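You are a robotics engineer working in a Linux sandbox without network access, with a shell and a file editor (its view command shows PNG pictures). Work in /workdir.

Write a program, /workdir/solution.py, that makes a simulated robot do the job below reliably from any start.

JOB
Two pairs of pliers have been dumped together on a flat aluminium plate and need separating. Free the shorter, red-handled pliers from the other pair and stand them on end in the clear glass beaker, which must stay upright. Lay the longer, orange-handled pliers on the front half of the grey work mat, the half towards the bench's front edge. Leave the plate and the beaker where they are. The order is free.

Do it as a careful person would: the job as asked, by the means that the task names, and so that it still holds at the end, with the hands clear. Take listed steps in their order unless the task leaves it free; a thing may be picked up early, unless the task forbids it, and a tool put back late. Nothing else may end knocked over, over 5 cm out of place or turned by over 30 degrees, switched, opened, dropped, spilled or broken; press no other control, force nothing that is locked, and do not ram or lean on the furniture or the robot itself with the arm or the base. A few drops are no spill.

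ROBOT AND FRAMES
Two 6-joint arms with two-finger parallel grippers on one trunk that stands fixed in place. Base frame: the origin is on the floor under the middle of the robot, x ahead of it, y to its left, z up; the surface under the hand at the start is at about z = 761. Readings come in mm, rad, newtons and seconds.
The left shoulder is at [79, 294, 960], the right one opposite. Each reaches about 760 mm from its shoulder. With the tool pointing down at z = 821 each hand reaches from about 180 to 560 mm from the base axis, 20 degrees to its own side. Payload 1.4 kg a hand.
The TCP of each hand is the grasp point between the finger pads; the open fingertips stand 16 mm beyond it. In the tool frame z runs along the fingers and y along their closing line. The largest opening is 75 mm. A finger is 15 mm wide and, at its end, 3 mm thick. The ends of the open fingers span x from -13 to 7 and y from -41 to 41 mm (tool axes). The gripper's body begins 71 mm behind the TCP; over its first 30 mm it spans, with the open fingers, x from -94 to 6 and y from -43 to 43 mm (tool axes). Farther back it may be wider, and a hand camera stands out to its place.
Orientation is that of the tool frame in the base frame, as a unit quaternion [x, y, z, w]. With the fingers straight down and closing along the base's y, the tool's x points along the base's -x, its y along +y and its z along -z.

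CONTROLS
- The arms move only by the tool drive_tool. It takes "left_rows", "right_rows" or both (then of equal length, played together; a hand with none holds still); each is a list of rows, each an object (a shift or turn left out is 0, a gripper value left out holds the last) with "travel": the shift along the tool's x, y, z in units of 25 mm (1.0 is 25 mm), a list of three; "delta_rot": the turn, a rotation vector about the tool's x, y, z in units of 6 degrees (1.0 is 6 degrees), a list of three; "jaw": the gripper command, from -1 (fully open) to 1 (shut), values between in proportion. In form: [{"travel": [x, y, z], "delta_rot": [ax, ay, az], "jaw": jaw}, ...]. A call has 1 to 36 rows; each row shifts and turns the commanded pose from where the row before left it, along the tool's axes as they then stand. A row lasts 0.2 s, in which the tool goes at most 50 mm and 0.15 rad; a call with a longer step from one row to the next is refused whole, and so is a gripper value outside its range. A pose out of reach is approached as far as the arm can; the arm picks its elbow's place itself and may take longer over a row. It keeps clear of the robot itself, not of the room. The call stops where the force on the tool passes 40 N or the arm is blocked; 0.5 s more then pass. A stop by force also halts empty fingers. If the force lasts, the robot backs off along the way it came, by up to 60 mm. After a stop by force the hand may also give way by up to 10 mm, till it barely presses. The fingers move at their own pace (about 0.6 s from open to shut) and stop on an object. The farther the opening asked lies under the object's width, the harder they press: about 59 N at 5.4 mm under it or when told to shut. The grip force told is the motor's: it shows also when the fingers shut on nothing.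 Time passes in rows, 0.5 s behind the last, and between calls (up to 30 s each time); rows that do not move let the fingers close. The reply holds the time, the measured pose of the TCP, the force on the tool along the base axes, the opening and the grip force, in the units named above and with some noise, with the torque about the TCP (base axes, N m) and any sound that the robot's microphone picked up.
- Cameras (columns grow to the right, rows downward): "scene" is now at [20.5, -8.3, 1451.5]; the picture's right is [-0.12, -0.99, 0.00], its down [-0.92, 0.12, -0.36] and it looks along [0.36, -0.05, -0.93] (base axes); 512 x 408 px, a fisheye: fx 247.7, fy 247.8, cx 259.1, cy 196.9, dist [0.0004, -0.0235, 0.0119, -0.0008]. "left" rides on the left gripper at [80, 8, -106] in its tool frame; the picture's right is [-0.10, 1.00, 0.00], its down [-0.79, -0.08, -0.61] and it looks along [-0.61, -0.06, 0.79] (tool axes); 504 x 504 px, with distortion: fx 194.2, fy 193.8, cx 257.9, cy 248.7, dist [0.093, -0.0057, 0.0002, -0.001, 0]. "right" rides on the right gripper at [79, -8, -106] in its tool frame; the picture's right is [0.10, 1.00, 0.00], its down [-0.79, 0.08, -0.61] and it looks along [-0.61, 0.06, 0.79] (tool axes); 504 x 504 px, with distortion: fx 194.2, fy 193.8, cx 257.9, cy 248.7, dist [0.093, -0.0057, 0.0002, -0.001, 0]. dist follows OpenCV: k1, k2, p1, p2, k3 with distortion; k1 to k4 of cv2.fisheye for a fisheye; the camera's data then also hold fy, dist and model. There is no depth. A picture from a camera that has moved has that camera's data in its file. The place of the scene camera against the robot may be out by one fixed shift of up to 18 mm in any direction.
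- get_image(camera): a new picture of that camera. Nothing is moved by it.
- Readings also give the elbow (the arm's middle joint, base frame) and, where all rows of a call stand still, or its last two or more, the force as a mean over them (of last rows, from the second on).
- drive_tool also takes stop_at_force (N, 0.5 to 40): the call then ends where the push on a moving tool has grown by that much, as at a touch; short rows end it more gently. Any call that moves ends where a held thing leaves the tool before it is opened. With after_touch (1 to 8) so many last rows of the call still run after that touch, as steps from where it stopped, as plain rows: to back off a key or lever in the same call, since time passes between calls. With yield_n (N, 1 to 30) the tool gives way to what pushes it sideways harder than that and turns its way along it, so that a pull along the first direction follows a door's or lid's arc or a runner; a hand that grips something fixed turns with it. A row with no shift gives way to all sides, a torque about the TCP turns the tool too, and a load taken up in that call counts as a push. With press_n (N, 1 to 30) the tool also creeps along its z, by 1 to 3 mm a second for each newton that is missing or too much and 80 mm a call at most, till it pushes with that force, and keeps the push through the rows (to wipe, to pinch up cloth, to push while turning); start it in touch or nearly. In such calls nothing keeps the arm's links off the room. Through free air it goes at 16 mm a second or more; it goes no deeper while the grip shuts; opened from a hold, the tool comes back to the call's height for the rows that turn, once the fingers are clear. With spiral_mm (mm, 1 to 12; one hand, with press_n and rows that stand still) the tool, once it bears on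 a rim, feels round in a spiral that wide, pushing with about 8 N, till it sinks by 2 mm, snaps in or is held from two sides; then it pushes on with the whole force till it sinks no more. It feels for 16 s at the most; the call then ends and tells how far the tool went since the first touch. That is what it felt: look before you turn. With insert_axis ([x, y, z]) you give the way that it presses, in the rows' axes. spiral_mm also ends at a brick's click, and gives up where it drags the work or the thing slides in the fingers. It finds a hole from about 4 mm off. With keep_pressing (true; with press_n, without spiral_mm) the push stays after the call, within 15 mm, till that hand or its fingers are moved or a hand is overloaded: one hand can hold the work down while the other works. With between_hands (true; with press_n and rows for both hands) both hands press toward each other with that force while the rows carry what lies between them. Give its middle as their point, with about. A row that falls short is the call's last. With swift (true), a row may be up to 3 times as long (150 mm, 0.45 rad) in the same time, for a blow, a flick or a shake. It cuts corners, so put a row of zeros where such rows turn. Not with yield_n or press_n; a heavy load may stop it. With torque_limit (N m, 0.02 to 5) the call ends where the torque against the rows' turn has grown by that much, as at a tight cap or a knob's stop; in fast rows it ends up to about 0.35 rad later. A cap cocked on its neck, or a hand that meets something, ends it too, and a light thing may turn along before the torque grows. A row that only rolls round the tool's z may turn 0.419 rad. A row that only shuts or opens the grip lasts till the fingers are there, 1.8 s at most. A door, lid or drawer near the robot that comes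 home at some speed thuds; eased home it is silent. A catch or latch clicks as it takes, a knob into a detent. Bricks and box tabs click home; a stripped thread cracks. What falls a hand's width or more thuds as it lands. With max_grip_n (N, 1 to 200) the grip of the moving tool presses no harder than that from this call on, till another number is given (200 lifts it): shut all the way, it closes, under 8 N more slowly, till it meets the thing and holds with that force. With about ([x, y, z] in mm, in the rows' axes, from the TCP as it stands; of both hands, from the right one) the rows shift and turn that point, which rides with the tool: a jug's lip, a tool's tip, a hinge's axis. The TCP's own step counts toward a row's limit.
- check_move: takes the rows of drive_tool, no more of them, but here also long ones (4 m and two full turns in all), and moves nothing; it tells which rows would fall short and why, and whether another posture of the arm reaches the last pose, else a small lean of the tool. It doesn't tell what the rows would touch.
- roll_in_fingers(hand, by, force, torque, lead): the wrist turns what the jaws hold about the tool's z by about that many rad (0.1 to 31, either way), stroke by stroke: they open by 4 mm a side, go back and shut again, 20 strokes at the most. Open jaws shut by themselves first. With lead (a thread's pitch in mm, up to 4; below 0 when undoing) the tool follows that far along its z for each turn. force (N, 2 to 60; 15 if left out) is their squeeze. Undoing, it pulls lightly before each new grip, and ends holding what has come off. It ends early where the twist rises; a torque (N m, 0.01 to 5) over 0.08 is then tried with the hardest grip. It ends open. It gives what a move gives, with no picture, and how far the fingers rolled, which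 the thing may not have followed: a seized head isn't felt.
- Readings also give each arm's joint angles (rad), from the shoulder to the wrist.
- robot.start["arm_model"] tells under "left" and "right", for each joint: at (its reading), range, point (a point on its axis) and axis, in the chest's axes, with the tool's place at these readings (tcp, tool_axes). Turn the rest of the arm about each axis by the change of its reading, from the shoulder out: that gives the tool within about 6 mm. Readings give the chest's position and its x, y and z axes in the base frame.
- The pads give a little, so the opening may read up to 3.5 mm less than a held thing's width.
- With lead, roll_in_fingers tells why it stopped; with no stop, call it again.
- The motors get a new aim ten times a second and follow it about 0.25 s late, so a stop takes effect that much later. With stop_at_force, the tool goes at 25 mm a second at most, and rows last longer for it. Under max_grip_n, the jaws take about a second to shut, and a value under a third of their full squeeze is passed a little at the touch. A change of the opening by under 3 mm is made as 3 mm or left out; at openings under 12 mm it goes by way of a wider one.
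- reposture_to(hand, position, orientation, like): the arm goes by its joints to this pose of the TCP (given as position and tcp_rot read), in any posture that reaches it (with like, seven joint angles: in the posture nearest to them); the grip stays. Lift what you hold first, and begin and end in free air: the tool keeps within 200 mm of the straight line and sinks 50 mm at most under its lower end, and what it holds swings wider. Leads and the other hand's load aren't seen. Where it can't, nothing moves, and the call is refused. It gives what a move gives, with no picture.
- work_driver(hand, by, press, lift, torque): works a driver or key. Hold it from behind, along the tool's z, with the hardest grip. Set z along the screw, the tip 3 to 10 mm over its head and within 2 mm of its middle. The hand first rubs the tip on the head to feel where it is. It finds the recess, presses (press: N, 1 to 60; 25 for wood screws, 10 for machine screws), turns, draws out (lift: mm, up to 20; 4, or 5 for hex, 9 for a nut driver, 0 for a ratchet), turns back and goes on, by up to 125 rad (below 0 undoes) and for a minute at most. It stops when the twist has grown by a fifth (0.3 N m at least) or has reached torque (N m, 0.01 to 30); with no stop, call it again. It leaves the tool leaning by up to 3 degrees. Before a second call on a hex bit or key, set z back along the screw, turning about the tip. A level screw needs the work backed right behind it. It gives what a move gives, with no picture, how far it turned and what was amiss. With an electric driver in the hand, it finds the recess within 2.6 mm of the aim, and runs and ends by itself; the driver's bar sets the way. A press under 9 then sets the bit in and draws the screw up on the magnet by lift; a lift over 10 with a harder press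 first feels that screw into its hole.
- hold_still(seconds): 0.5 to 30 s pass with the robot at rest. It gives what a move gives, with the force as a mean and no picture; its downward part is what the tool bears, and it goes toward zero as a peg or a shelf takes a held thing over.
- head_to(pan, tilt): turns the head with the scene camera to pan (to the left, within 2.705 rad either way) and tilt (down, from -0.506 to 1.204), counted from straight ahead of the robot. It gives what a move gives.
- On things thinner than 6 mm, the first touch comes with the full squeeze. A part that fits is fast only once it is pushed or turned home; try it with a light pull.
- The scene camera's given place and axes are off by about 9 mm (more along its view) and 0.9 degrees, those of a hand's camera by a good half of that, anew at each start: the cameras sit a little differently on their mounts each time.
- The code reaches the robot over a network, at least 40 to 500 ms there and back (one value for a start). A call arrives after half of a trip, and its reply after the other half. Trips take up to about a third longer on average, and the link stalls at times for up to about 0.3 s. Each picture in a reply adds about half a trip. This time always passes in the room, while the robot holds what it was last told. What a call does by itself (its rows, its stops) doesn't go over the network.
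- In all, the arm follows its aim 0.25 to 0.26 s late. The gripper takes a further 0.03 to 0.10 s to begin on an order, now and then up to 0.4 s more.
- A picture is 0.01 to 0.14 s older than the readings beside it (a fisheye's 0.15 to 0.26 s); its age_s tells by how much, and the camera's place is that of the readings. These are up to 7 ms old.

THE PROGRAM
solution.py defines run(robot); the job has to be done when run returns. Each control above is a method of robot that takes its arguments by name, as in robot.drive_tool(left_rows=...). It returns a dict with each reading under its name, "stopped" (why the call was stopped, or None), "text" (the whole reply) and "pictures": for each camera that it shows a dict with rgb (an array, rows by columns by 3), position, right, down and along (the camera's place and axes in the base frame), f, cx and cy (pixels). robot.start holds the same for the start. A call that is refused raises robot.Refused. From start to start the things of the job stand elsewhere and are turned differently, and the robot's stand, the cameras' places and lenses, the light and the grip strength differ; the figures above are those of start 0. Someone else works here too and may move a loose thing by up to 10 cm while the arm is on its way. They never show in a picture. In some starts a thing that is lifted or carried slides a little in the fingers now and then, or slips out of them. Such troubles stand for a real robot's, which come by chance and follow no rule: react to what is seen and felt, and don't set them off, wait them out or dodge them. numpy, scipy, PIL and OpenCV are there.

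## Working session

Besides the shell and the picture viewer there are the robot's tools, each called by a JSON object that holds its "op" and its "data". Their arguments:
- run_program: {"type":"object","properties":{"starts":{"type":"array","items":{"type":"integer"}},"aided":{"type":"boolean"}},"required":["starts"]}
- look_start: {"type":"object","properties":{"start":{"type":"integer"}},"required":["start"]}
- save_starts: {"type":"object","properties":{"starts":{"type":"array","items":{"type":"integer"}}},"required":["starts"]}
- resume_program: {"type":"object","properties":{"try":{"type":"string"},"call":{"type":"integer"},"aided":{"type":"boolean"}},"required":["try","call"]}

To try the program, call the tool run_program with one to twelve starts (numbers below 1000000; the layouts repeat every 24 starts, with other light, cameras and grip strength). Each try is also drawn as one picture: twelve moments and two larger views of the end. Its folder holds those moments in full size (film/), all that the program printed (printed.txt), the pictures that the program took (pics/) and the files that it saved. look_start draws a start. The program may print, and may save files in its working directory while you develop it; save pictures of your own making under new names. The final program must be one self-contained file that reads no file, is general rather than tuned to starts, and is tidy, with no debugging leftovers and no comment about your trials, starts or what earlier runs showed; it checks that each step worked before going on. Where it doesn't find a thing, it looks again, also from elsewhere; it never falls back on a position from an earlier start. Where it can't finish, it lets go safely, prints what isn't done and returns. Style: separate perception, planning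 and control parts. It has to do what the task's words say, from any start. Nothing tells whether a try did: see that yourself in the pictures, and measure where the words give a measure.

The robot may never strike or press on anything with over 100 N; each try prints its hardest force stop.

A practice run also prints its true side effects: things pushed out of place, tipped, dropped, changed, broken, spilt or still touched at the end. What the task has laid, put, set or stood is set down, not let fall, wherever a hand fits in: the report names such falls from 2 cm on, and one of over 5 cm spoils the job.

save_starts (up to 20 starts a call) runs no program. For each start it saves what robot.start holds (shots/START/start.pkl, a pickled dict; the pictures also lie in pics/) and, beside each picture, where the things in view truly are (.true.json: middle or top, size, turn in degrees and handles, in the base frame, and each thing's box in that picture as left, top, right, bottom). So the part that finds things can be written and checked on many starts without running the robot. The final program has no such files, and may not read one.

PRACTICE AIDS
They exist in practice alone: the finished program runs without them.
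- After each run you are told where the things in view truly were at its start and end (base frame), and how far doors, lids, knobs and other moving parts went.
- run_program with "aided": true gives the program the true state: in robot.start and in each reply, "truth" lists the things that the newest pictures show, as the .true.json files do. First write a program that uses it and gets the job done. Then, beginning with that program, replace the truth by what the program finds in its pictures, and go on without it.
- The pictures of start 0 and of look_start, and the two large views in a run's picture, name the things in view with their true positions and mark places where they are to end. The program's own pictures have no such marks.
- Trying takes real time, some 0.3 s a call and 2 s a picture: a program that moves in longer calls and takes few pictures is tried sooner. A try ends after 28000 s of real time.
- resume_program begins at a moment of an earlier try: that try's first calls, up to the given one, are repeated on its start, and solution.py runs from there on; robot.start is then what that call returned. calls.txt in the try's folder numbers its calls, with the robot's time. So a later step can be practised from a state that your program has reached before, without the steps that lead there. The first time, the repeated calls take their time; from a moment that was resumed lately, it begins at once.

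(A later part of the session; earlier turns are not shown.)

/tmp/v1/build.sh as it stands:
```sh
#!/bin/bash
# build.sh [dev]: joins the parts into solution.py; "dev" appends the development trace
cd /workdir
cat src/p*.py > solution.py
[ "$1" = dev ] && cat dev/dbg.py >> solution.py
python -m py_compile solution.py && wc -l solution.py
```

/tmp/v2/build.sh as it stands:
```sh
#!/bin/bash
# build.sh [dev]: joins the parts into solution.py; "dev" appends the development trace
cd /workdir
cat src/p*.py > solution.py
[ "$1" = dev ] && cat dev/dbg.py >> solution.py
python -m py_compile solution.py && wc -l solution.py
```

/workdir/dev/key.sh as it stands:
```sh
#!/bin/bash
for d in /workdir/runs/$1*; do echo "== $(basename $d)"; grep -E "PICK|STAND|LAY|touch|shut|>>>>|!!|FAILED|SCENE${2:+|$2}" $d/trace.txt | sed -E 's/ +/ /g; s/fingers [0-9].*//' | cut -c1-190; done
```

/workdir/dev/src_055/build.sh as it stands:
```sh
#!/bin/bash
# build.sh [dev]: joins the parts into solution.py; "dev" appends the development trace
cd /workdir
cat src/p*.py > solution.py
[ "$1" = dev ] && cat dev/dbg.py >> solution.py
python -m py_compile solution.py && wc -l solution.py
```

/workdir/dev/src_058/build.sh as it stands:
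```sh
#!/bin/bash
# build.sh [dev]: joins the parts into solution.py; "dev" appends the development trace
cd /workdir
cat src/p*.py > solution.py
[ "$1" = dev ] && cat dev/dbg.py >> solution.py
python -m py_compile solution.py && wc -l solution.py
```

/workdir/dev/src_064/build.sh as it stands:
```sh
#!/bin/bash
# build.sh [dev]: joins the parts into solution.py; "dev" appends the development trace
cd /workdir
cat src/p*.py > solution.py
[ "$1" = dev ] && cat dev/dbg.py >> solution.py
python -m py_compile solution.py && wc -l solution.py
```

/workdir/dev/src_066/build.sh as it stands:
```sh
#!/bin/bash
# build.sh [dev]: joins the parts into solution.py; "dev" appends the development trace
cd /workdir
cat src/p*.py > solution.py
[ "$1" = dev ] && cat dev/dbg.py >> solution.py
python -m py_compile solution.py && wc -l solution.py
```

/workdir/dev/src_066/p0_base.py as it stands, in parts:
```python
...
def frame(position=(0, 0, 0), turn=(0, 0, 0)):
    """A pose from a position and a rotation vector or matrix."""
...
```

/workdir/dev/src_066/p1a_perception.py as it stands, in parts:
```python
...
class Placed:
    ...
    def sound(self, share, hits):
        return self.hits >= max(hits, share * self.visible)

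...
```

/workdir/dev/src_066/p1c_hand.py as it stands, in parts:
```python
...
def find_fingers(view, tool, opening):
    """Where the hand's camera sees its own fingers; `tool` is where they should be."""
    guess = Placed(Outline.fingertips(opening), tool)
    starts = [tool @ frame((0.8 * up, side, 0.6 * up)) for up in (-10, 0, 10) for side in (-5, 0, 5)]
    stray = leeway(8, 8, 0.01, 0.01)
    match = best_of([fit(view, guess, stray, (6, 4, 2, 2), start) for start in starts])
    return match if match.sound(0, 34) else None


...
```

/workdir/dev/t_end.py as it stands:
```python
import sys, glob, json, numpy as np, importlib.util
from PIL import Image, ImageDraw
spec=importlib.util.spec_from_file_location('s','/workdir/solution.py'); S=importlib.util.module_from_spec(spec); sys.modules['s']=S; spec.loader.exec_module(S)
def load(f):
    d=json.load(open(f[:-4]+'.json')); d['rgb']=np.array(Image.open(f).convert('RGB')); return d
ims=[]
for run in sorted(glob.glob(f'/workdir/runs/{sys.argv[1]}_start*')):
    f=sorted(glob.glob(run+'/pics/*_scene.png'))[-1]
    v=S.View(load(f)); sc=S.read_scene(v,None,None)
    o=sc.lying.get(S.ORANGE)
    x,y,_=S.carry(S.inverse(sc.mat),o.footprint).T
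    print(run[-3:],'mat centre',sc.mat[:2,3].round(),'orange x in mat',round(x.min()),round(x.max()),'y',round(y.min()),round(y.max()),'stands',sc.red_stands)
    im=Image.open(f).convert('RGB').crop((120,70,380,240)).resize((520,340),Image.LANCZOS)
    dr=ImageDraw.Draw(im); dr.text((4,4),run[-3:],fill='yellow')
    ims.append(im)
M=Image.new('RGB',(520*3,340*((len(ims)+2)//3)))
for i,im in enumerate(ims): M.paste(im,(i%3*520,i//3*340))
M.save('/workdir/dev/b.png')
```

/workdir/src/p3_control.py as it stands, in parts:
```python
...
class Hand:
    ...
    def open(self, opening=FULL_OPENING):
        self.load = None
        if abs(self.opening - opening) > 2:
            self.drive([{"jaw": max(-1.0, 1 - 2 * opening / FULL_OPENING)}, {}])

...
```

```bash
cd /workdir && python3 - <<'EOF'
import sys; sys.path.insert(0,'dev')
p='src/p1c_hand.py'; s=open(p).read()
s=s.replace("""    starts = [tool @ frame((0.8 * up, side, 0.6 * up)) for up in (-10, 0, 10) for side in (-5, 0, 5)]
""","""    starts = [tool @ frame((0.8 * up, side, 0.6 * up))
              for up in (-10, 0, 10) for side in (-10, -5, 0, 5, 10)]
""").replace("return match if match.sound(0, 34) else None","return match if match.sound(0, 28) else None")
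open(p,'w').write(s)
EOF
grep -E "PICK|squeeze|  shut|held|>>>>|STAND|LAY|sweep|SCENE|touch" runs/077_start161/trace.txt | sed -E 's/ +/ /g; s/fingers [0-9].*//' | cut -c1-175 | sed -n 5,95p
```

```text
 17.7 sweep left 75.0 [377.1 156.1 900.1] lag [2. 2.1 2.1] 0.5deg
 17.7 PICK red ['handles', 'finish'] ('0.89', 'left', 12, 1, 20, -5.7, 75)
 32.6 shut 53.7 
 34.1 squeeze 53.7 
 38.5 #8 held 52/65 change [0.3 0.6 0. ] [ 2.8 -0.1 -0.2] grip at [ 8.2 -1.1 11.8] splay 0.1
 38.5 STAND 1.02 -90 dip 20
 45.2 !! drive_tool stopped in row 22 (left hand): the held thing left the tool; the commanded pose is now the measured one | ['heard: thud']
 45.2 >>>> Setback: the left arm was stopped: stopped in row 22 (left hand): the held thing left the tool; the commanded pose is now the measured one.
 46.7 >>>> Setback: the red pliers have slipped out of the fingers.
 52.1 sweep left 0.0 [ 259.5 410.6 1031.7] lag [ 3.2 -0.2 -3.1] 0.4deg
 53.5 #9 SCENE plate [368.6 119.9] rim [ 343.7 -276.6] stands False {'orange': [374, 161, 775, -92, 0, 94], 'red': [443, -31, 772, 170, 0, 90]}
 53.5 PICK red ['handles', 'finish'] None
 53.5 PICK red ['handles', 'put_aside'] ('0.50', 'left', 30, 1, -10, 0.0, 75)
 53.5 PICK red ['joint', 'put_aside'] None
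 53.5 PICK red ['head', 'put_aside'] ('0.45', 'right', 106, -1, 26, -0.1, 41)
 67.5 sweep left 75.0 [386.7 -12.7 877.6] lag [-2.4 2.5 1.9] 0.3deg
 67.5 PICK red ['handles', 'finish'] None
 67.5 PICK red ['handles', 'put_aside'] ('0.30', 'left', 46, 1, -10, -7.0, 73)
 67.5 PICK red ['joint', 'put_aside'] None
 67.5 PICK red ['head', 'put_aside'] None
 96.0 touch True F 12.4 tips z 781.7 lag [-20.8 18.5 27.9]
 96.0 >>>> Setback: the fingers do not get round the red pliers.
109.7 sweep left 75.0 [ 260.4 410.3 1033.9] lag [ 4.1 -0.5 -0.9] 0.4deg
111.1 #14 SCENE plate [368.9 120.3] rim [ 343.6 -276.5] stands False {'orange': [372, 160, 776, -90, 0, 94], 'red': [443, -31, 772, 170, 0, 90]}
111.1 PICK red ['handles', 'finish'] None
111.1 PICK red ['handles', 'put_aside'] ('0.30', 'left', 30, 1, -22, 0.0, 74)
111.1 PICK red ['joint', 'put_aside'] None
111.1 PICK red ['head', 'put_aside'] ('0.50', 'right', 106, -1, 26, -7.0, 49)
123.2 sweep left 75.0 [402.7 3.9 876.9] lag [0.1 0.2 1.7] 0.4deg
123.2 PICK red ['handles', 'finish'] None
123.2 PICK red ['handles', 'put_aside'] ('0.10', 'left', 12, 1, -22, 0.0, 74)
123.2 PICK red ['joint', 'put_aside'] None
123.2 PICK red ['head', 'put_aside'] None
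147.9 shut 53.1 
149.4 squeeze 53.4 
153.8 #19 held 59/70 change [ 0.3 0.2 -0.1] [ 5.4 0.5 -0.3] grip at [16.3 -1.8 13.6] splay 0.5
153.8 LAY 1.02 (array([315., -75., 769.]), array([135., 0., 0.]))
159.0 sweep left 53.4 [282.1 -60.3 845.8] lag [ -2.3 7.4 -11.6] 2.5deg
159.0 #20 held 66/69 change [0.1 0.3 0. ] [0.1 0.8 0.3] grip at [16.1 -2.1 13.8] splay 0.6
162.2 #21 held 57/70 change [ 0.2 0.1 -0.3] [ 0.2 -0.2 -0.1] grip at [15.9 -2.3 14. ] splay 0.7
165.0 #22 held 49/70 change [ 0.2 -0.1 -0.3] [ 0.8 -0.4 -0.6] grip at [15.8 -2.6 14.2] splay 0.6
181.4 touch True F 1.8 lowest z 750.6 ypr [135.3 -0.1 -0.3] lag [-1.9 2.7 6.1]
181.4 #23 held 51/71 change [0. 0. 0.1] [-1.3 1.3 0. ] grip at [15.5 -2.3 14.4] splay 0.5
194.6 sweep left 65.4 [ 260.6 412.3 1033.3] lag [ 4.3 1.5 -1.5] 0.5deg
196.0 #24 SCENE plate [360.9 125.6] rim [ 343.5 -276.4] stands False {'orange': [366, 166, 775, -94, 0, 94], 'red': [348, -97, 769, 130, 0, 91]}
196.0 PICK red ['handles', 'finish'] ('1.02', 'right', 12, 1, 25, 0.0, 74)
205.0 sweep right 75.0 [352.6 -74.8 870.3] lag [ 0.5 -5.7 1.1] 1.0deg
205.0 PICK red ['handles', 'finish'] ('1.02', 'right', 12, 1, 25, 0.0, 75)
224.1 touch True F 3.2 tips z 762.0 lag [ 3.2 -3.3 8.9]
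226.3 shut 53.7 
227.8 squeeze 54.0 
232.2 #29 held 62/66 change [ 0.6 0.1 -0.2] [ 0.6 -0.7 -0. ] grip at [ 7.4 -0.2 12.7] splay 0.3
232.2 STAND 1.02 52 dip 25
236.5 !! drive_tool stopped in row 10 (right hand): the held thing left the tool; the commanded pose is now the measured one | []
236.5 >>>> Setback: the right arm was stopped: stopped in row 10 (right hand): the held thing left the tool; the commanded pose is now the measured one.
238.0 >>>> Setback: the red pliers have slipped out of the fingers.
242.0 sweep right 0.0 [ 259.6 -409.2 1034.1] lag [ 3.3 1.6 -0.7] 0.6deg
243.4 #30 SCENE plate [361.2 125.3] rim [ 343.6 -276.3] stands False {'orange': [366, 166, 775, -94, 0, 94], 'red': [378, -154, 769, 177, 0, 90]}
243.4 PICK red ['handles', 'finish'] ('0.36', 'right', 12, 1, 12, 0.0, 74)
253.5 sweep right 74.7 [ 369.1 -141.2 888.8] lag [-0.2 0.1 3.5] 0.9deg
253.5 PICK red ['handles', 'finish'] ('0.37', 'right', 12, 1, 12, 0.0, 74)
270.6 touch True F 4.8 tips z 763.3 lag [ 1.1 1.2 12.9]
272.3 shut 53.1 
273.8 squeeze 53.4 
278.2 !! drive_tool stopped in row 3 (right hand): the held thing left the tool; the commanded pose is now the measured one | []
278.2 >>>> Setback: the right arm was stopped: stopped in row 3 (right hand): the held thing left the tool; the commanded pose is now the measured one.
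279.7 >>>> Setback: the red pliers have slipped out of the fingers.
284.4 sweep right 0.0 [ 259.6 -410.2 1034.3] lag [ 3.3 0.6 -0.5] 0.4deg
285.8 #35 SCENE plate [361. 125.9] rim [ 343.8 -276.8] stands False {'orange': [366, 166, 775, -94, 0, 94], 'red': [377, -161, 769, 174, 0, 89]}
285.8 PICK red ['handles', 'finish'] ('0.40', 'right', 12, 1, 12, 0.0, 75)
296.1 sweep right 75.0 [ 364.3 -147.4 879.7] lag [-0.8 -2.7 2.9] 0.8deg
296.1 PICK red ['handles', 'finish'] ('0.40', 'right', 12, 1, 12, 0.0, 74)
311.6 touch True F 4.5 tips z 764.5 lag [ 3.5 0.1 10.7]
313.3 shut 53.4 
314.9 squeeze 53.7 
319.3 #40 held 62/67 change [ 0. -0.3 0. ] [-1.5 -0.3 0.1] grip at [11. 0.7 13.3] splay 0.3
319.3 STAND 0.40 45 dip 12
325.3 sweep right 53.1 [ 286.9 -326.3 1029.5] lag [-2.3 -3. -4.7] 2.0deg
326.8 squeeze 53.1 
328.3 #41 held 56/65 change [-0.3 -0.1 0.1] [ 0.6 0.9 -0.1] grip at [11. 0.6 13.4] splay 0.3
330.8 #42 held 54/64 change [-0.1 0.1 0. ] [ 0.4 0.5 -0.4] grip at [11. 0.3 13.5] splay 0.4
338.4 #43 held 60/65 change [-0. -0. 0.] [-0.4 0.4 -0.4] grip at [11. 0.4 13.5] splay 0.4
340.4 #44 held 60/65 change [ 0.1 0.1 -0.3] [ 0.2 -1.1 -0.1] grip at [11.1 0.2 13.7] splay 0.2
353.6 touch True F -5.1 lowest z 760.2 ypr [ 9.1 87.6 141.9] lag [0.5 3. 4. ]
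353.6 #45 held 53/65 change [-0.3 -0. -1. ] [ 0.1 -5.5 -0.9] grip at [12.8 -0. 13.5] splay 0.3
367.2 sweep right 75.0 [ 256.5 -410.8 1032.5] lag [ 0.2 0. -2.3] 1.0deg
368.6 #46 SCENE plate [361.2 125.2] rim [ 344.7 -277.4] stands True {'orange': [366, 166, 775, -94, 0, 94]}
368.6 PICK orange ['handles', 'finish'] ('0.83', 'left', 50, 1, 12, 0.0, 75)
381.4 sweep left 75.0 [375.8 140.4 878.7] lag [4.4 1.4 3.5] 1.1deg
381.4 PICK orange ['handles', 'finish'] ('0.83', 'left', 50, 1, 12, 0.0, 75)
404.7 touch True F 5.2 tips z 770.3 lag [ 4.4 -1.6 9.4]
```

```bash
cd /workdir && src/build.sh && awk 'length>105' src/*.py; cp solution.py dev/solution_final_6.py && rm -rf dev/src_078 && cp -r src dev/src_078 && python3 -m pyflakes solution.py 2>&1 | head
```

```text
1939 solution.py
python3.13: No module named pyflakes
```

{"op": "run_program", "data": {"starts": [166,167,168,169,170,171,172,173,174,175,176,177]}}

```text
start 166: the program ran to its end; ended at 159 s after 116 calls; force stops 0; side effects: none; picture: runs/078_start166/film.png
truly, at the start (base frame, mm): pliers middle [420.0, 35.0, 789.0], turned -91.0 degrees; beaker top [333.0, -209.0, 765.0], turned 9.0 degrees; water pump pliers middle [420.0, 29.0, 777.0], turned -90.0 degrees; grey work mat top [630.0, 165.0, 762.0], turned -90.0 degrees; lab beaker middle [331.0, -209.0, 808.0], turned 9.0 degrees; aluminium cooling plate middle [420.0, 30.0, 765.0], turned -90.0 degrees; nail brush middle [560.0, -185.0, 778.0], turned -85.0 degrees; big fan flashlight middle [623.0, 178.0, 882.0], turned 73.0 degrees; cotton swab middle [595.0, -95.0, 764.0], turned -10.0 degrees; solder spool middle [591.0, -296.0, 782.0], turned -60.0 degrees; cotton swab middle [642.0, -194.0, 763.0], turned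 4.0 degrees; cotton swab middle [646.0, -172.0, 763.0], turned -3.0 degrees; led board middle [650.0, -85.0, 764.0], turned -90.0 degrees
truly, at the end (base frame, mm): pliers middle [346.0, -217.0, 851.0], turned -128.0 degrees; beaker top [333.0, -209.0, 765.0], turned 9.0 degrees; water pump pliers middle [568.0, 134.0, 770.0], turned -88.0 degrees; grey work mat top [630.0, 165.0, 762.0], turned -90.0 degrees; lab beaker middle [331.0, -209.0, 808.0], turned 9.0 degrees; battery cell middle [582.0, 506.0, 799.0], turned -90.0 degrees; cell rack middle [565.0, 540.0, 776.0], turned -90.0 degrees; battery pack middle [620.0, 425.0, 816.0], turned 60.0 degrees; battery cell middle [582.0, 574.0, 799.0], turned -20.0 degrees; solder spool middle [591.0, -296.0, 782.0], turned -60.0 degrees; soldering iron cord middle [593.0, -500.0, 767.0]; big fan flashlight middle [623.0, 178.0, 882.0], turned 73.0 degrees
truly, parts that move: fine tweezers arm turns from 0 (shut) to 2 (open) degrees: -0 at the start, -0 to -0 on the way, -0 at the end; big fan flashlight button slides from 0 (shut) to 1 (open) mm: -0 at the start, -0 to -0 on the way, -0 at the end; big fan flashlight cooling fan turns from 0 (shut) to 360 (open) degrees: -0 at the start, -0 to -0 on the way, -0 at the end

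start 167: the program ran to its end; ended at 156 s after 113 calls; force stops 0; side effects: none; picture: runs/078_start167/film.png
truly, at the start (base frame, mm): pliers middle [420.0, 35.0, 789.0], turned -91.0 degrees; beaker top [395.0, -165.0, 765.0], turned -118.0 degrees; water pump pliers middle [420.0, 29.0, 777.0], turned -90.0 degrees; grey work mat top [630.0, 165.0, 762.0], turned -90.0 degrees; lab beaker middle [396.0, -164.0, 808.0], turned -118.0 degrees; aluminium cooling plate middle [420.0, 30.0, 765.0], turned -90.0 degrees; nail brush middle [560.0, -185.0, 778.0], turned -85.0 degrees; big fan flashlight button middle [590.0, 188.0, 910.0], slid to -0.0 (shut 0.0, open 1.0); solder spool middle [591.0, -296.0, 782.0], turned -60.0 degrees; big fan flashlight middle [623.0, 178.0, 882.0], turned 73.0 degrees; cotton swab middle [595.0, -95.0, 764.0], turned -10.0 degrees; cotton swab middle [642.0, -194.0, 763.0], turned 4.0 degrees; cotton swab middle [646.0, -172.0, 763.0], turned -3.0 degrees; led board middle [650.0, -85.0, 764.0], turned -90.0 degrees; big fan flashlight tail cap middle [624.0, 178.0, 772.0], turned 73.0 degrees; fine tweezers arm middle [684.0, -104.0, 765.0], turned to -0.0 degrees (shut 0.0, open 2.0)
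truly, at the end (base frame, mm): pliers middle [406.0, -156.0, 849.0], turned -118.0 degrees; beaker top [395.0, -165.0, 765.0], turned -118.0 degrees; water pump pliers middle [569.0, 230.0, 770.0], turned -92.0 degrees; grey work mat top [630.0, 165.0, 762.0], turned -90.0 degrees; lab beaker middle [396.0, -163.0, 808.0], turned -118.0 degrees; battery cell middle [582.0, 506.0, 799.0], turned -90.0 degrees; cell rack middle [565.0, 540.0, 776.0], turned -90.0 degrees; battery pack middle [620.0, 425.0, 816.0], turned 60.0 degrees; battery cell middle [582.0, 574.0, 799.0], turned -20.0 degrees; solder spool middle [591.0, -296.0, 782.0], turned -60.0 degrees; soldering iron cord middle [593.0, -500.0, 767.0]; big fan flashlight middle [623.0, 178.0, 882.0], turned 73.0 degrees
truly, parts that move: big fan flashlight button slides from 0 (shut) to 1 (open) mm: -0 at the start, -0 to -0 on the way, -0 at the end; fine tweezers arm turns from 0 (shut) to 2 (open) degrees: -0 at the start, -0 to -0 on the way, -0 at the end; big fan flashlight cooling fan turns from 0 (shut) to 360 (open) degrees: -0 at the start, -0 to -0 on the way, -0 at the end

start 168: the program ran to its end; ended at 153 s after 114 calls; force stops 0; side effects: none; picture: runs/078_start168/film.png
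truly, at the start (base frame, mm): pliers middle [320.0, 85.0, 789.0], turned -91.0 degrees; beaker top [352.0, -191.0, 765.0], turned -6.0 degrees; water pump pliers middle [320.0, 79.0, 777.0], turned -90.0 degrees; grey work mat top [530.0, 215.0, 762.0], turned -90.0 degrees; lab beaker middle [350.0, -191.0, 808.0], turned -6.0 degrees; big fan flashlight button middle [490.0, 238.0, 910.0], slid to -0.0 (shut 0.0, open 1.0); nail brush middle [460.0, -135.0, 778.0], turned -85.0 degrees; big fan flashlight middle [523.0, 228.0, 882.0], turned 73.0 degrees; aluminium cooling plate middle [320.0, 80.0, 765.0], turned -90.0 degrees; cotton swab middle [495.0, -45.0, 764.0], turned -10.0 degrees; solder spool middle [491.0, -246.0, 782.0], turned -60.0 degrees; cotton swab middle [542.0, -144.0, 763.0], turned 4.0 degrees; cotton swab middle [546.0, -122.0, 763.0], turned -3.0 degrees; led board middle [550.0, -35.0, 764.0], turned -90.0 degrees; big fan flashlight tail cap middle [524.0, 228.0, 772.0], turned 73.0 degrees; fine tweezers arm middle [584.0, -54.0, 765.0], turned to -0.0 degrees (shut 0.0, open 2.0)
truly, at the end (base frame, mm): pliers middle [361.0, -180.0, 849.0], turned -113.0 degrees; beaker top [352.0, -191.0, 765.0], turned -7.0 degrees; water pump pliers middle [469.0, 185.0, 770.0], turned 92.0 degrees; grey work mat top [530.0, 215.0, 762.0], turned -90.0 degrees; big fan flashlight middle [523.0, 228.0, 882.0], turned 73.0 degrees; lab beaker middle [350.0, -191.0, 808.0], turned -7.0 degrees; battery pack middle [520.0, 475.0, 816.0], turned 60.0 degrees; battery cell middle [482.0, 556.0, 799.0], turned -90.0 degrees; soldering iron cord middle [493.0, -450.0, 767.0]; alcohol bottle cap middle [475.0, -685.0, 894.0], turned -80.0 degrees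; cell rack middle [465.0, 590.0, 776.0], turned -90.0 degrees; solder spool middle [491.0, -246.0, 782.0], turned -60.0 degrees; battery cell middle [482.0, 624.0, 799.0], turned -20.0 degrees; soldering iron middle [594.0, -330.0, 807.0], turned 0.0 degrees; alcohol bottle middle [475.0, -685.0, 830.0], turned -80.0 degrees; big fan flashlight tail cap middle [524.0, 228.0, 772.0], turned 73.0 degrees
truly, parts that move: big fan flashlight button slides from 0 (shut) to 1 (open) mm: -0 at the start, -0 to -0 on the way, -0 at the end; fine tweezers arm turns from 0 (shut) to 2 (open) degrees: -0 at the start, -0 to -0 on the way, -0 at the end; solder station heat dial turns from -120 (shut) to 120 (open) degrees: -120 at the start, -120 to -120 on the way, -120 at the end; big fan flashlight cooling fan turns from 0 (shut) to 360 (open) degrees: -0 at the start, -0 to -0 on the way, -0 at the end
Setback: the left arm was stopped: out of reach.

start 169: the program ran to its end; ended at 165 s after 113 calls; force stops 0; side effects: none; picture: runs/078_start169/film.png
truly, at the start (base frame, mm): pliers middle [420.0, 35.0, 789.0], turned -91.0 degrees; beaker top [321.0, -173.0, 765.0], turned 106.0 degrees; water pump pliers middle [420.0, 29.0, 777.0], turned -90.0 degrees; grey work mat top [630.0, 165.0, 762.0], turned -90.0 degrees; lab beaker middle [321.0, -175.0, 808.0], turned 106.0 degrees; aluminium cooling plate middle [420.0, 30.0, 765.0], turned -90.0 degrees; nail brush middle [560.0, -185.0, 778.0], turned -85.0 degrees; big fan flashlight button middle [590.0, 188.0, 910.0], slid to -0.0 (shut 0.0, open 1.0); solder spool middle [591.0, -296.0, 782.0], turned -60.0 degrees; big fan flashlight middle [623.0, 178.0, 882.0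], turned 73.0 degrees; cotton swab middle [595.0, -95.0, 764.0], turned -10.0 degrees; cotton swab middle [642.0, -194.0, 763.0], turned 4.0 degrees; cotton swab middle [646.0, -172.0, 763.0], turned -3.0 degrees; big fan flashlight tail cap middle [624.0, 178.0, 772.0], turned 73.0 degrees; led board middle [650.0, -85.0, 764.0], turned -90.0 degrees; soldering iron middle [694.0, -380.0, 807.0], turned 0.0 degrees
truly, at the end (base frame, mm): pliers middle [333.0, -165.0, 849.0], turned -129.0 degrees; beaker top [322.0, -173.0, 765.0], turned 109.0 degrees; water pump pliers middle [571.0, 248.0, 770.0], turned -92.0 degrees; grey work mat top [630.0, 165.0, 762.0], turned -90.0 degrees; lab beaker middle [323.0, -174.0, 808.0], turned 109.0 degrees; battery cell middle [582.0, 506.0, 799.0], turned -90.0 degrees; cell rack middle [565.0, 540.0, 776.0], turned -90.0 degrees; battery pack middle [620.0, 425.0, 816.0], turned 60.0 degrees; battery cell middle [582.0, 574.0, 799.0], turned -20.0 degrees; solder spool middle [591.0, -296.0, 782.0], turned -60.0 degrees; soldering iron cord middle [593.0, -500.0, 767.0]; big fan flashlight middle [623.0, 178.0, 882.0], turned 73.0 degrees
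truly, parts that move: big fan flashlight button slides from 0 (shut) to 1 (open) mm: -0 at the start, -0 to -0 on the way, -0 at the end; fine tweezers arm turns from 0 (shut) to 2 (open) degrees: -0 at the start, -0 to -0 on the way, -0 at the end; big fan flashlight cooling fan turns from 0 (shut) to 360 (open) degrees: -0 at the start, -0 to -0 on the way, -0 at the end; charger lid turns from 0 (shut) to 105 (open) degrees: -0 at the start, -0 to -0 on the way, -0 at the end; black tweezers arm turns from 0 (shut) to 4 (open) degrees: -0 at the start, -0 to -0 on the way, -0 at the end

start 170: the program ran to its end; ended at 197 s after 145 calls; force stops 0; side effects: none; picture: runs/078_start170/film.png
truly, at the start (base frame, mm): pliers middle [320.0, 135.0, 789.0], turned -91.0 degrees; water pump pliers middle [320.0, 129.0, 777.0], turned -90.0 degrees; grey work mat top [530.0, 265.0, 762.0], turned -90.0 degrees; big fan flashlight cooling fan middle [487.0, 289.0, 940.0], turned to -0.0 degrees (shut 0.0, open 360.0); big fan flashlight button middle [490.0, 288.0, 910.0], slid to -0.0 (shut 0.0, open 1.0); big fan flashlight middle [523.0, 278.0, 882.0], turned 73.0 degrees; lab beaker middle [382.0, -228.0, 808.0], turned 64.0 degrees; nail brush middle [460.0, -85.0, 778.0], turned -85.0 degrees; aluminium cooling plate middle [320.0, 130.0, 765.0], turned -90.0 degrees; big fan flashlight tail cap middle [524.0, 278.0, 772.0], turned 73.0 degrees; solder spool middle [491.0, -196.0, 782.0], turned -60.0 degrees; cotton swab middle [495.0, 5.0, 764.0], turned -10.0 degrees; cotton swab middle [542.0, -94.0, 763.0], turned 4.0 degrees; cotton swab middle [546.0, -72.0, 763.0], turned -3.0 degrees; led board middle [550.0, 15.0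, 764.0], turned -90.0 degrees; fine tweezers arm middle [584.0, -4.0, 765.0], turned to -0.0 degrees (shut 0.0, open 2.0)
truly, at the end (base frame, mm): pliers middle [382.0, -213.0, 846.0], turned -45.0 degrees; beaker top [383.0, -226.0, 765.0], turned 64.0 degrees; water pump pliers middle [474.0, 192.0, 770.0], turned 93.0 degrees; grey work mat top [530.0, 265.0, 762.0], turned -90.0 degrees; big fan flashlight middle [523.0, 278.0, 882.0], turned 73.0 degrees; lab beaker middle [382.0, -228.0, 808.0], turned 64.0 degrees; alcohol bottle cap middle [475.0, -635.0, 894.0], turned -80.0 degrees; soldering iron cord middle [493.0, -400.0, 767.0]; battery pack middle [520.0, 525.0, 816.0], turned 60.0 degrees; battery cell middle [482.0, 606.0, 799.0], turned -90.0 degrees; alcohol bottle middle [475.0, -635.0, 830.0], turned -80.0 degrees; aluminium cooling plate middle [320.0, 130.0, 765.0], turned -90.0 degrees; cell rack middle [465.0, 640.0, 776.0], turned -90.0 degrees; big fan flashlight tail cap middle [524.0, 278.0, 772.0], turned 73.0 degrees; solder spool middle [491.0, -196.0, 782.0], turned -60.0 degrees; soldering iron middle [594.0, -280.0, 807.0], turned 0.0 degrees
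truly, parts that move: big fan flashlight cooling fan turns from 0 (shut) to 360 (open) degrees: -0 at the start, -0 to -0 on the way, -0 at the end; big fan flashlight button slides from 0 (shut) to 1 (open) mm: -0 at the start, -0 to -0 on the way, -0 at the end; fine tweezers arm turns from 0 (shut) to 2 (open) degrees: -0 at the start, -0 to -0 on the way, -0 at the end; solder station heat dial turns from -120 (shut) to 120 (open) degrees: -120 at the start, -120 to -120 on the way, -120 at the end; solder station power switch turns from -12 (shut) to 12 (open) degrees: -12 at the start, -12 to -12 on the way, -12 at the end
Setback: the left arm was stopped: stopped in row 5 (left hand): the held thing left the tool; the commanded pose is now the measured one.
Setback: the red pliers have slipped out of the fingers.
Setback: the pliers have shifted in the fingers.

start 171: the program ran to its end; ended at 418 s after 296 calls; force stops 0; side effects: none; picture: runs/078_start171/film.png
truly, at the start (base frame, mm): pliers middle [320.0, 135.0, 789.0], turned -91.0 degrees; beaker top [315.0, -146.0, 765.0], turned 155.0 degrees; water pump pliers middle [320.0, 129.0, 777.0], turned -90.0 degrees; grey work mat top [530.0, 265.0, 762.0], turned -90.0 degrees; big fan flashlight button middle [490.0, 288.0, 910.0], slid to -0.0 (shut 0.0, open 1.0); lab beaker middle [317.0, -147.0, 808.0], turned 155.0 degrees; big fan flashlight middle [523.0, 278.0, 882.0], turned 73.0 degrees; aluminium cooling plate middle [320.0, 130.0, 765.0], turned -90.0 degrees; nail brush middle [460.0, -85.0, 778.0], turned -85.0 degrees; big fan flashlight tail cap middle [524.0, 278.0, 772.0], turned 73.0 degrees; cotton swab middle [495.0, 5.0, 764.0], turned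 -10.0 degrees; solder spool middle [491.0, -196.0, 782.0], turned -60.0 degrees; cotton swab middle [546.0, -72.0, 763.0], turned -3.0 degrees; cotton swab middle [542.0, -94.0, 763.0], turned 4.0 degrees; led board middle [550.0, 15.0, 764.0], turned -90.0 degrees; fine tweezers arm middle [584.0, -4.0, 765.0], turned to -0.0 degrees (shut 0.0, open 2.0)
truly, at the end (base frame, mm): pliers middle [329.0, -141.0, 851.0], turned -143.0 degrees; beaker top [315.0, -146.0, 765.0], turned 155.0 degrees; water pump pliers middle [471.0, 188.0, 770.0], turned 92.0 degrees; grey work mat top [530.0, 265.0, 762.0], turned -90.0 degrees; big fan flashlight middle [523.0, 278.0, 882.0], turned 73.0 degrees; alcohol bottle cap middle [475.0, -635.0, 894.0], turned -80.0 degrees; soldering iron cord middle [493.0, -400.0, 767.0]; lab beaker middle [317.0, -147.0, 808.0], turned 155.0 degrees; battery pack middle [520.0, 525.0, 816.0], turned 60.0 degrees; battery cell middle [482.0, 606.0, 799.0], turned -90.0 degrees; alcohol bottle middle [475.0, -635.0, 830.0], turned -80.0 degrees; aluminium cooling plate middle [320.0, 130.0, 765.0], turned -90.0 degrees; big fan flashlight tail cap middle [524.0, 278.0, 772.0], turned 73.0 degrees; cell rack middle [465.0, 640.0, 776.0], turned -90.0 degrees; solder spool middle [491.0, -196.0, 782.0], turned -60.0 degrees; soldering iron middle [594.0, -280.0, 807.0], turned 0.0 degrees
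truly, parts that move: big fan flashlight button slides from 0 (shut) to 1 (open) mm: -0 at the start, -0 to -0 on the way, -0 at the end; fine tweezers arm turns from 0 (shut) to 2 (open) degrees: -0 at the start, -0 to -0 on the way, -0 at the end; solder station heat dial turns from -120 (shut) to 120 (open) degrees: -120 at the start, -120 to -120 on the way, -120 at the end; big fan flashlight cooling fan turns from 0 (shut) to 360 (open) degrees: -0 at the start, -0 to -0 on the way, -0 at the end; charger lid turns from 0 (shut) to 105 (open) degrees: -0 at the start, -0 to -0 on the way, -0 at the end
Setback: the red pliers have come loose in the fingers.
Setback: the left arm was stopped: stopped in row 16 (left hand): the held thing left the tool; the commanded pose is now the measured one.
Setback: the red pliers have slipped out of the fingers.
Setback: the fingers do not get round the red pliers.
Setback: the red pliers have slipped out of the fingers.
Setback: the left arm was stopped: stopped in row 6 (left hand): the held thing left the tool; the commanded pose is now the measured one.
Setback: the red pliers have slipped out of the fingers.

start 172: the program ran to its end; ended at 314 s after 215 calls; force stops 0; side effects: none; picture: runs/078_start172/film.png
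truly, at the start (base frame, mm): pliers middle [370.0, 35.0, 789.0], turned -91.0 degrees; beaker top [412.0, -258.0, 765.0], turned -101.0 degrees; water pump pliers middle [370.0, 29.0, 777.0], turned -90.0 degrees; grey work mat top [580.0, 165.0, 762.0], turned -90.0 degrees; lab beaker middle [412.0, -256.0, 808.0], turned -101.0 degrees; aluminium cooling plate middle [370.0, 30.0, 765.0], turned -90.0 degrees; nail brush middle [510.0, -185.0, 778.0], turned -85.0 degrees; big fan flashlight button middle [540.0, 188.0, 910.0], slid to -0.0 (shut 0.0, open 1.0); big fan flashlight middle [573.0, 178.0, 882.0], turned 73.0 degrees; cotton swab middle [545.0, -95.0, 764.0], turned -10.0 degrees; solder spool middle [541.0, -296.0, 782.0], turned -60.0 degrees; cotton swab middle [592.0, -194.0, 763.0], turned 4.0 degrees; cotton swab middle [596.0, -172.0, 763.0], turned -3.0 degrees; big fan flashlight tail cap middle [574.0, 178.0, 772.0], turned 73.0 degrees; led board middle [600.0, -85.0, 764.0], turned -90.0 degrees; fine tweezers arm middle [634.0, -104.0, 765.0], turned to -0.0 degrees (shut 0.0, open 2.0)
truly, at the end (base frame, mm): pliers middle [416.0, -244.0, 849.0], turned -106.0 degrees; beaker top [412.0, -258.0, 765.0], turned -101.0 degrees; water pump pliers middle [532.0, 44.0, 770.0], turned 100.0 degrees; grey work mat top [580.0, 165.0, 762.0], turned -90.0 degrees; lab beaker middle [412.0, -256.0, 808.0], turned -101.0 degrees; battery cell middle [532.0, 506.0, 799.0], turned -90.0 degrees; battery pack middle [570.0, 425.0, 816.0], turned 60.0 degrees; cell rack middle [515.0, 540.0, 776.0], turned -90.0 degrees; battery cell middle [532.0, 574.0, 799.0], turned -20.0 degrees; solder spool middle [541.0, -296.0, 782.0], turned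 -60.0 degrees; soldering iron cord middle [543.0, -500.0, 767.0]; big fan flashlight middle [573.0, 178.0, 882.0], turned 73.0 degrees; nail brush middle [510.0, -185.0, 778.0], turned -85.0 degrees; soldering iron middle [644.0, -380.0, 807.0], turned 0.0 degrees; alcohol bottle cap middle [525.0, -735.0, 894.0], turned -80.0 degrees; charger lid middle [638.0, 580.0, 871.0], turned to -0.0 degrees (shut 0.0, open 105.0)
truly, parts that move: big fan flashlight button slides from 0 (shut) to 1 (open) mm: -0 at the start, -0 to -0 on the way, -0 at the end; fine tweezers arm turns from 0 (shut) to 2 (open) degrees: -0 at the start, -0 to -0 on the way, -0 at the end; charger go key slides from 0 (shut) to 2 (open) mm: -0 at the start, -0 to -0 on the way, -0 at the end; big fan flashlight cooling fan turns from 0 (shut) to 360 (open) degrees: -0 at the start, -0 to -0 on the way, -0 at the end; charger lid turns from 0 (shut) to 105 (open) degrees: -0 at the start, -0 to -0 on the way, -0 at the end
Setback: the left arm was stopped: stopped in row 1 (left hand): the held thing left the tool; the commanded pose is now the measured one.
Setback: the red pliers have slipped out of the fingers.
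Setback: the orange pliers are not where they were.

start 173: the program ran to its end; ended at 156 s after 119 calls; force stops 0; side effects: none; picture: runs/078_start173/film.png
truly, at the start (base frame, mm): pliers middle [370.0, 85.0, 789.0], turned -91.0 degrees; beaker top [338.0, -135.0, 765.0], turned 69.0 degrees; water pump pliers middle [370.0, 79.0, 777.0], turned -90.0 degrees; grey work mat top [580.0, 215.0, 762.0], turned -90.0 degrees; lab beaker middle [337.0, -137.0, 808.0], turned 69.0 degrees; big fan flashlight button middle [540.0, 238.0, 910.0], slid to -0.0 (shut 0.0, open 1.0); big fan flashlight middle [573.0, 228.0, 882.0], turned 73.0 degrees; aluminium cooling plate middle [370.0, 80.0, 765.0], turned -90.0 degrees; nail brush middle [510.0, -135.0, 778.0], turned -85.0 degrees; big fan flashlight tail cap middle [574.0, 228.0, 772.0], turned 73.0 degrees; cotton swab middle [545.0, -45.0, 764.0], turned -10.0 degrees; solder spool middle [541.0, -246.0, 782.0], turned -60.0 degrees; cotton swab middle [592.0, -144.0, 763.0], turned 4.0 degrees; cotton swab middle [596.0, -122.0, 763.0], turned -3.0 degrees; led board middle [600.0, -35.0, 764.0], turned -90.0 degrees; battery pack middle [570.0, 475.0, 816.0], turned 60.0 degrees
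truly, at the end (base frame, mm): pliers middle [351.0, -131.0, 850.0], turned -128.0 degrees; beaker top [338.0, -135.0, 765.0], turned 70.0 degrees; water pump pliers middle [524.0, 272.0, 770.0], turned -95.0 degrees; grey work mat top [580.0, 215.0, 762.0], turned -90.0 degrees; lab beaker middle [337.0, -137.0, 808.0], turned 70.0 degrees; big fan flashlight middle [573.0, 228.0, 882.0], turned 73.0 degrees; battery pack middle [570.0, 475.0, 816.0], turned 60.0 degrees; battery cell middle [532.0, 556.0, 799.0], turned -90.0 degrees; soldering iron cord middle [543.0, -450.0, 767.0]; cell rack middle [515.0, 590.0, 776.0], turned -90.0 degrees; solder spool middle [541.0, -246.0, 782.0], turned -60.0 degrees; battery cell middle [532.0, 624.0, 799.0], turned -20.0 degrees; soldering iron middle [644.0, -330.0, 807.0], turned 0.0 degrees; aluminium cooling plate middle [372.0, 80.0, 765.0], turned -90.0 degrees; alcohol bottle middle [525.0, -685.0, 830.0], turned -80.0 degrees; nail brush middle [510.0, -135.0, 778.0], turned -85.0 degrees
truly, parts that move: big fan flashlight button slides from 0 (shut) to 1 (open) mm: -0 at the start, -0 to -0 on the way, -0 at the end; fine tweezers arm turns from 0 (shut) to 2 (open) degrees: -0 at the start, -0 to -0 on the way, -0 at the end; big fan flashlight cooling fan turns from 0 (shut) to 360 (open) degrees: -0 at the start, -0 to -0 on the way, -0 at the end

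start 174: the program ran to its end; ended at 158 s after 117 calls; force stops 0; side effects: none; picture: runs/078_start174/film.png
truly, at the start (base frame, mm): pliers middle [370.0, 85.0, 789.0], turned -91.0 degrees; beaker top [293.0, -127.0, 765.0], turned -137.0 degrees; water pump pliers middle [370.0, 79.0, 777.0], turned -90.0 degrees; grey work mat top [580.0, 215.0, 762.0], turned -90.0 degrees; lab beaker middle [294.0, -126.0, 808.0], turned -137.0 degrees; big fan flashlight cooling fan middle [537.0, 239.0, 940.0], turned to -0.0 degrees (shut 0.0, open 360.0); aluminium cooling plate middle [370.0, 80.0, 765.0], turned -90.0 degrees; big fan flashlight button middle [540.0, 238.0, 910.0], slid to -0.0 (shut 0.0, open 1.0); nail brush middle [510.0, -135.0, 778.0], turned -85.0 degrees; big fan flashlight middle [573.0, 228.0, 882.0], turned 73.0 degrees; cotton swab middle [545.0, -45.0, 764.0], turned -10.0 degrees; solder spool middle [541.0, -246.0, 782.0], turned -60.0 degrees; cotton swab middle [592.0, -144.0, 763.0], turned 4.0 degrees; cotton swab middle [596.0, -122.0, 763.0], turned -3.0 degrees; big fan flashlight tail cap middle [574.0, 228.0, 772.0], turned 73.0 degrees; led board middle [600.0, -35.0, 764.0], turned -90.0 degrees
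truly, at the end (base frame, mm): pliers middle [306.0, -119.0, 849.0], turned -132.0 degrees; water pump pliers middle [526.0, 146.0, 770.0], turned 98.0 degrees; grey work mat top [580.0, 215.0, 762.0], turned -90.0 degrees; lab beaker middle [294.0, -126.0, 808.0], turned -137.0 degrees; big fan flashlight middle [573.0, 228.0, 882.0], turned 73.0 degrees; battery pack middle [570.0, 475.0, 816.0], turned 60.0 degrees; battery cell middle [532.0, 556.0, 799.0], turned -90.0 degrees; soldering iron cord middle [543.0, -450.0, 767.0]; alcohol bottle cap middle [525.0, -685.0, 894.0], turned -80.0 degrees; cell rack middle [515.0, 590.0, 776.0], turned -90.0 degrees; solder spool middle [541.0, -246.0, 782.0], turned -60.0 degrees; battery cell middle [532.0, 624.0, 799.0], turned -20.0 degrees; alcohol bottle middle [525.0, -685.0, 830.0], turned -80.0 degrees; aluminium cooling plate middle [371.0, 80.0, 765.0], turned -90.0 degrees; soldering iron middle [644.0, -330.0, 807.0], turned 0.0 degrees
truly, parts that move: big fan flashlight cooling fan turns from 0 (shut) to 360 (open) degrees: -0 at the start, -0 to -0 on the way, -0 at the end; big fan flashlight button slides from 0 (shut) to 1 (open) mm: -0 at the start, -0 to -0 on the way, -0 at the end; fine tweezers arm turns from 0 (shut) to 2 (open) degrees: -0 at the start, -0 to -0 on the way, -0 at the end

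start 175: the program ran to its end; ended at 607 s after 355 calls; force stops 0; side effects: none; picture: runs/078_start175/film.png
truly, at the start (base frame, mm): pliers middle [320.0, 35.0, 789.0], turned -91.0 degrees; beaker top [271.0, -194.0, 765.0], turned -42.0 degrees; water pump pliers middle [320.0, 29.0, 777.0], turned -90.0 degrees; grey work mat top [530.0, 165.0, 762.0], turned -90.0 degrees; lab beaker middle [270.0, -193.0, 808.0], turned -42.0 degrees; aluminium cooling plate middle [320.0, 30.0, 765.0], turned -90.0 degrees; nail brush middle [460.0, -185.0, 778.0], turned -85.0 degrees; big fan flashlight middle [523.0, 178.0, 882.0], turned 73.0 degrees; solder spool middle [491.0, -296.0, 782.0], turned -60.0 degrees; cotton swab middle [495.0, -95.0, 764.0], turned -10.0 degrees; cotton swab middle [542.0, -194.0, 763.0], turned 4.0 degrees; cotton swab middle [546.0, -172.0, 763.0], turned -3.0 degrees; led board middle [550.0, -85.0, 764.0], turned -90.0 degrees; big fan flashlight tail cap middle [524.0, 178.0, 772.0], turned 73.0 degrees; fine tweezers arm middle [584.0, -104.0, 765.0], turned to -0.0 degrees (shut 0.0, open 2.0); led board middle [590.0, -270.0, 762.0], turned -10.0 degrees
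truly, at the end (base frame, mm): pliers middle [285.0, -184.0, 849.0], turned -106.0 degrees; water pump pliers middle [474.0, 257.0, 770.0], turned -93.0 degrees; grey work mat top [530.0, 165.0, 762.0], turned -90.0 degrees; lab beaker middle [269.0, -193.0, 808.0], turned -43.0 degrees; battery cell middle [482.0, 506.0, 799.0], turned -90.0 degrees; battery pack middle [520.0, 425.0, 816.0], turned 60.0 degrees; cell rack middle [465.0, 540.0, 776.0], turned -90.0 degrees; solder spool middle [491.0, -296.0, 782.0], turned -60.0 degrees; battery cell middle [482.0, 574.0, 799.0], turned -20.0 degrees; big fan flashlight middle [523.0, 178.0, 882.0], turned 73.0 degrees; soldering iron cord middle [493.0, -500.0, 767.0]; soldering iron middle [594.0, -380.0, 807.0], turned 0.0 degrees; nail brush middle [460.0, -185.0, 778.0], turned -85.0 degrees; charger lid middle [588.0, 580.0, 871.0], turned to -0.0 degrees (shut 0.0, open 105.0); soldering iron stand middle [590.0, -380.0, 788.0], turned -90.0 degrees; screw dish middle [465.0, 680.0, 770.0], turned -90.0 degrees
truly, parts that move: fine tweezers arm turns from 0 (shut) to 2 (open) degrees: -0 at the start, -0 to -0 on the way, -0 at the end; solder station heat dial turns from -120 (shut) to 120 (open) degrees: -120 at the start, -120 to -120 on the way, -120 at the end; charger lid turns from 0 (shut) to 105 (open) degrees: -0 at the start, -0 to -0 on the way, -0 at the end; big fan flashlight button slides from 0 (shut) to 1 (open) mm: -0 at the start, -0 to -0 on the way, -0 at the end; big fan flashlight cooling fan turns from 0 (shut) to 360 (open) degrees: -0 at the start, -0 to -0 on the way, -0 at the end; black tweezers arm turns from 0 (shut) to 4 (open) degrees: -0 at the start, -0 to -0 on the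 way, -0 at the end
Setback: the orange pliers are not where they were.
Setback: the orange pliers have slipped out of the fingers.
Setback: the fingers do not get round the orange pliers.
Setback: the orange pliers have slipped out of the fingers.
Setback: the fingers do not get round the orange pliers.
Setback: the fingers do not get round the orange pliers.
Setback: the orange pliers have slipped out of the fingers.
Setback: the orange pliers have slipped out of the fingers.

start 176: the program ran to its end; ended at 175 s after 114 calls; force stops 0; side effects: none; picture: runs/078_start176/film.png
truly, at the start (base frame, mm): pliers middle [370.0, 35.0, 789.0], turned -91.0 degrees; beaker top [381.0, -206.0, 765.0], turned 113.0 degrees; water pump pliers middle [370.0, 29.0, 777.0], turned -90.0 degrees; grey work mat top [580.0, 165.0, 762.0], turned -90.0 degrees; lab beaker middle [382.0, -208.0, 808.0], turned 113.0 degrees; aluminium cooling plate middle [370.0, 30.0, 765.0], turned -90.0 degrees; big fan flashlight button middle [540.0, 188.0, 910.0], slid to -0.0 (shut 0.0, open 1.0); big fan flashlight middle [573.0, 178.0, 882.0], turned 73.0 degrees; nail brush middle [510.0, -185.0, 778.0], turned -85.0 degrees; cotton swab middle [545.0, -95.0, 764.0], turned -10.0 degrees; big fan flashlight tail cap middle [574.0, 178.0, 772.0], turned 73.0 degrees; solder spool middle [541.0, -296.0, 782.0], turned -60.0 degrees; cotton swab middle [596.0, -172.0, 763.0], turned -3.0 degrees; cotton swab middle [592.0, -194.0, 763.0], turned 4.0 degrees; led board middle [600.0, -85.0, 764.0], turned -90.0 degrees; fine tweezers arm middle [634.0, -104.0, 765.0], turned to -0.0 degrees (shut 0.0, open 2.0)
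truly, at the end (base frame, mm): pliers middle [390.0, -198.0, 848.0], turned -111.0 degrees; beaker top [381.0, -207.0, 765.0], turned 114.0 degrees; water pump pliers middle [527.0, 59.0, 770.0], turned -83.0 degrees; grey work mat top [580.0, 165.0, 762.0], turned -90.0 degrees; lab beaker middle [382.0, -208.0, 808.0], turned 114.0 degrees; battery cell middle [532.0, 506.0, 799.0], turned -90.0 degrees; battery pack middle [570.0, 425.0, 816.0], turned 60.0 degrees; cell rack middle [515.0, 540.0, 776.0], turned -90.0 degrees; solder spool middle [541.0, -296.0, 782.0], turned -60.0 degrees; battery cell middle [532.0, 574.0, 799.0], turned -20.0 degrees; big fan flashlight middle [573.0, 178.0, 882.0], turned 73.0 degrees; soldering iron cord middle [543.0, -500.0, 767.0]; nail brush middle [510.0, -185.0, 778.0], turned -85.0 degrees; soldering iron middle [644.0, -380.0, 807.0], turned 0.0 degrees; charger lid middle [638.0, 580.0, 871.0], turned to -0.0 degrees (shut 0.0, open 105.0)
truly, parts that move: big fan flashlight button slides from 0 (shut) to 1 (open) mm: -0 at the start, -0 to -0 on the way, -0 at the end; fine tweezers arm turns from 0 (shut) to 2 (open) degrees: -0 at the start, -0 to -0 on the way, -0 at the end; charger go key slides from 0 (shut) to 2 (open) mm: -0 at the start, -0 to -0 on the way, -0 at the end; big fan flashlight cooling fan turns from 0 (shut) to 360 (open) degrees: -0 at the start, -0 to -0 on the way, -0 at the end; charger lid turns from 0 (shut) to 105 (open) degrees: -0 at the start, -0 to -0 on the way, -0 at the end

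start 177: the program ran to its end; ended at 286 s after 174 calls; force stops 0; side effects: none; picture: runs/078_start177/film.png
truly, at the start (base frame, mm): pliers middle [370.0, 135.0, 789.0], turned -91.0 degrees; beaker top [305.0, -120.0, 765.0], turned -64.0 degrees; water pump pliers middle [370.0, 129.0, 777.0], turned -90.0 degrees; grey work mat top [580.0, 265.0, 762.0], turned -90.0 degrees; lab beaker middle [304.0, -118.0, 808.0], turned -64.0 degrees; big fan flashlight cooling fan middle [537.0, 289.0, 940.0], turned to -0.0 degrees (shut 0.0, open 360.0); big fan flashlight button middle [540.0, 288.0, 910.0], slid to -0.0 (shut 0.0, open 1.0); aluminium cooling plate middle [370.0, 130.0, 765.0], turned -90.0 degrees; big fan flashlight middle [573.0, 278.0, 882.0], turned 73.0 degrees; nail brush middle [510.0, -85.0, 778.0], turned -85.0 degrees; cotton swab middle [545.0, 5.0, 764.0], turned -10.0 degrees; solder spool middle [541.0, -196.0, 782.0], turned -60.0 degrees; big fan flashlight tail cap middle [574.0, 278.0, 772.0], turned 73.0 degrees; cotton swab middle [592.0, -94.0, 763.0], turned 4.0 degrees; cotton swab middle [596.0, -72.0, 763.0], turned -3.0 degrees; led board middle [600.0, 15.0, 764.0], turned -90.0 degrees
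truly, at the end (base frame, mm): pliers middle [320.0, -120.0, 850.0], turned -130.0 degrees; beaker top [305.0, -120.0, 765.0], turned -64.0 degrees; water pump pliers middle [521.0, 216.0, 770.0], turned 92.0 degrees; grey work mat top [580.0, 265.0, 762.0], turned -90.0 degrees; big fan flashlight middle [573.0, 278.0, 882.0], turned 73.0 degrees; lab beaker middle [304.0, -119.0, 808.0], turned -64.0 degrees; alcohol bottle cap middle [525.0, -635.0, 894.0], turned -80.0 degrees; soldering iron cord middle [543.0, -400.0, 767.0]; battery pack middle [570.0, 525.0, 816.0], turned 60.0 degrees; aluminium cooling plate middle [370.0, 130.0, 765.0], turned -90.0 degrees; battery cell middle [532.0, 606.0, 799.0], turned -90.0 degrees; alcohol bottle middle [525.0, -635.0, 830.0], turned -80.0 degrees; big fan flashlight tail cap middle [574.0, 278.0, 772.0], turned 73.0 degrees; cell rack middle [515.0, 640.0, 776.0], turned -90.0 degrees; solder spool middle [541.0, -196.0, 782.0], turned -60.0 degrees; soldering iron middle [644.0, -280.0, 807.0], turned 0.0 degrees
truly, parts that move: big fan flashlight cooling fan turns from 0 (shut) to 360 (open) degrees: -0 at the start, -0 to -0 on the way, -0 at the end; big fan flashlight button slides from 0 (shut) to 1 (open) mm: -0 at the start, -0 to -0 on the way, -0 at the end; solder station heat dial turns from -120 (shut) to 120 (open) degrees: -120 at the start, -120 to -120 on the way, -120 at the end; fine tweezers arm turns from 0 (shut) to 2 (open) degrees: -0 at the start, -0 to -0 on the way, -0 at the end
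Setback: the orange pliers are not where they were.
Setback: the fingers do not get round the orange pliers.
```

```bash
cd /workdir; python3 dev/t_end.py 078
```

```text
166 mat centre [694. 162.] orange x in mat -173 -111 y -154 90 stands True
167 mat centre [700. 169.] orange x in mat -169 -107 y -58 186 stands True
168 mat centre [611. 232.] orange x in mat -168 -110 y -150 94 stands True
169 mat centre [723. 173.] orange x in mat -166 -104 y -41 203 stands True
170 mat centre [607. 253.] orange x in mat -163 -104 y -193 50 stands False
171 mat centre [622. 248.] orange x in mat -165 -107 y -196 47 stands True
172 mat centre [673. 189.] orange x in mat -171 -79 y -243 4 stands False
173 mat centre [664. 223.] orange x in mat -167 -96 y -68 177 stands True
174 mat centre [651. 230.] orange x in mat -171 -90 y -190 57 stands False
175 mat centre [602. 149.] orange x in mat -165 -102 y -33 212 stands False
176 mat centre [669. 166.] orange x in mat -174 -91 y -230 17 stands True
177 mat centre [660. 247.] orange x in mat -167 -107 y -168 76 stands False
```

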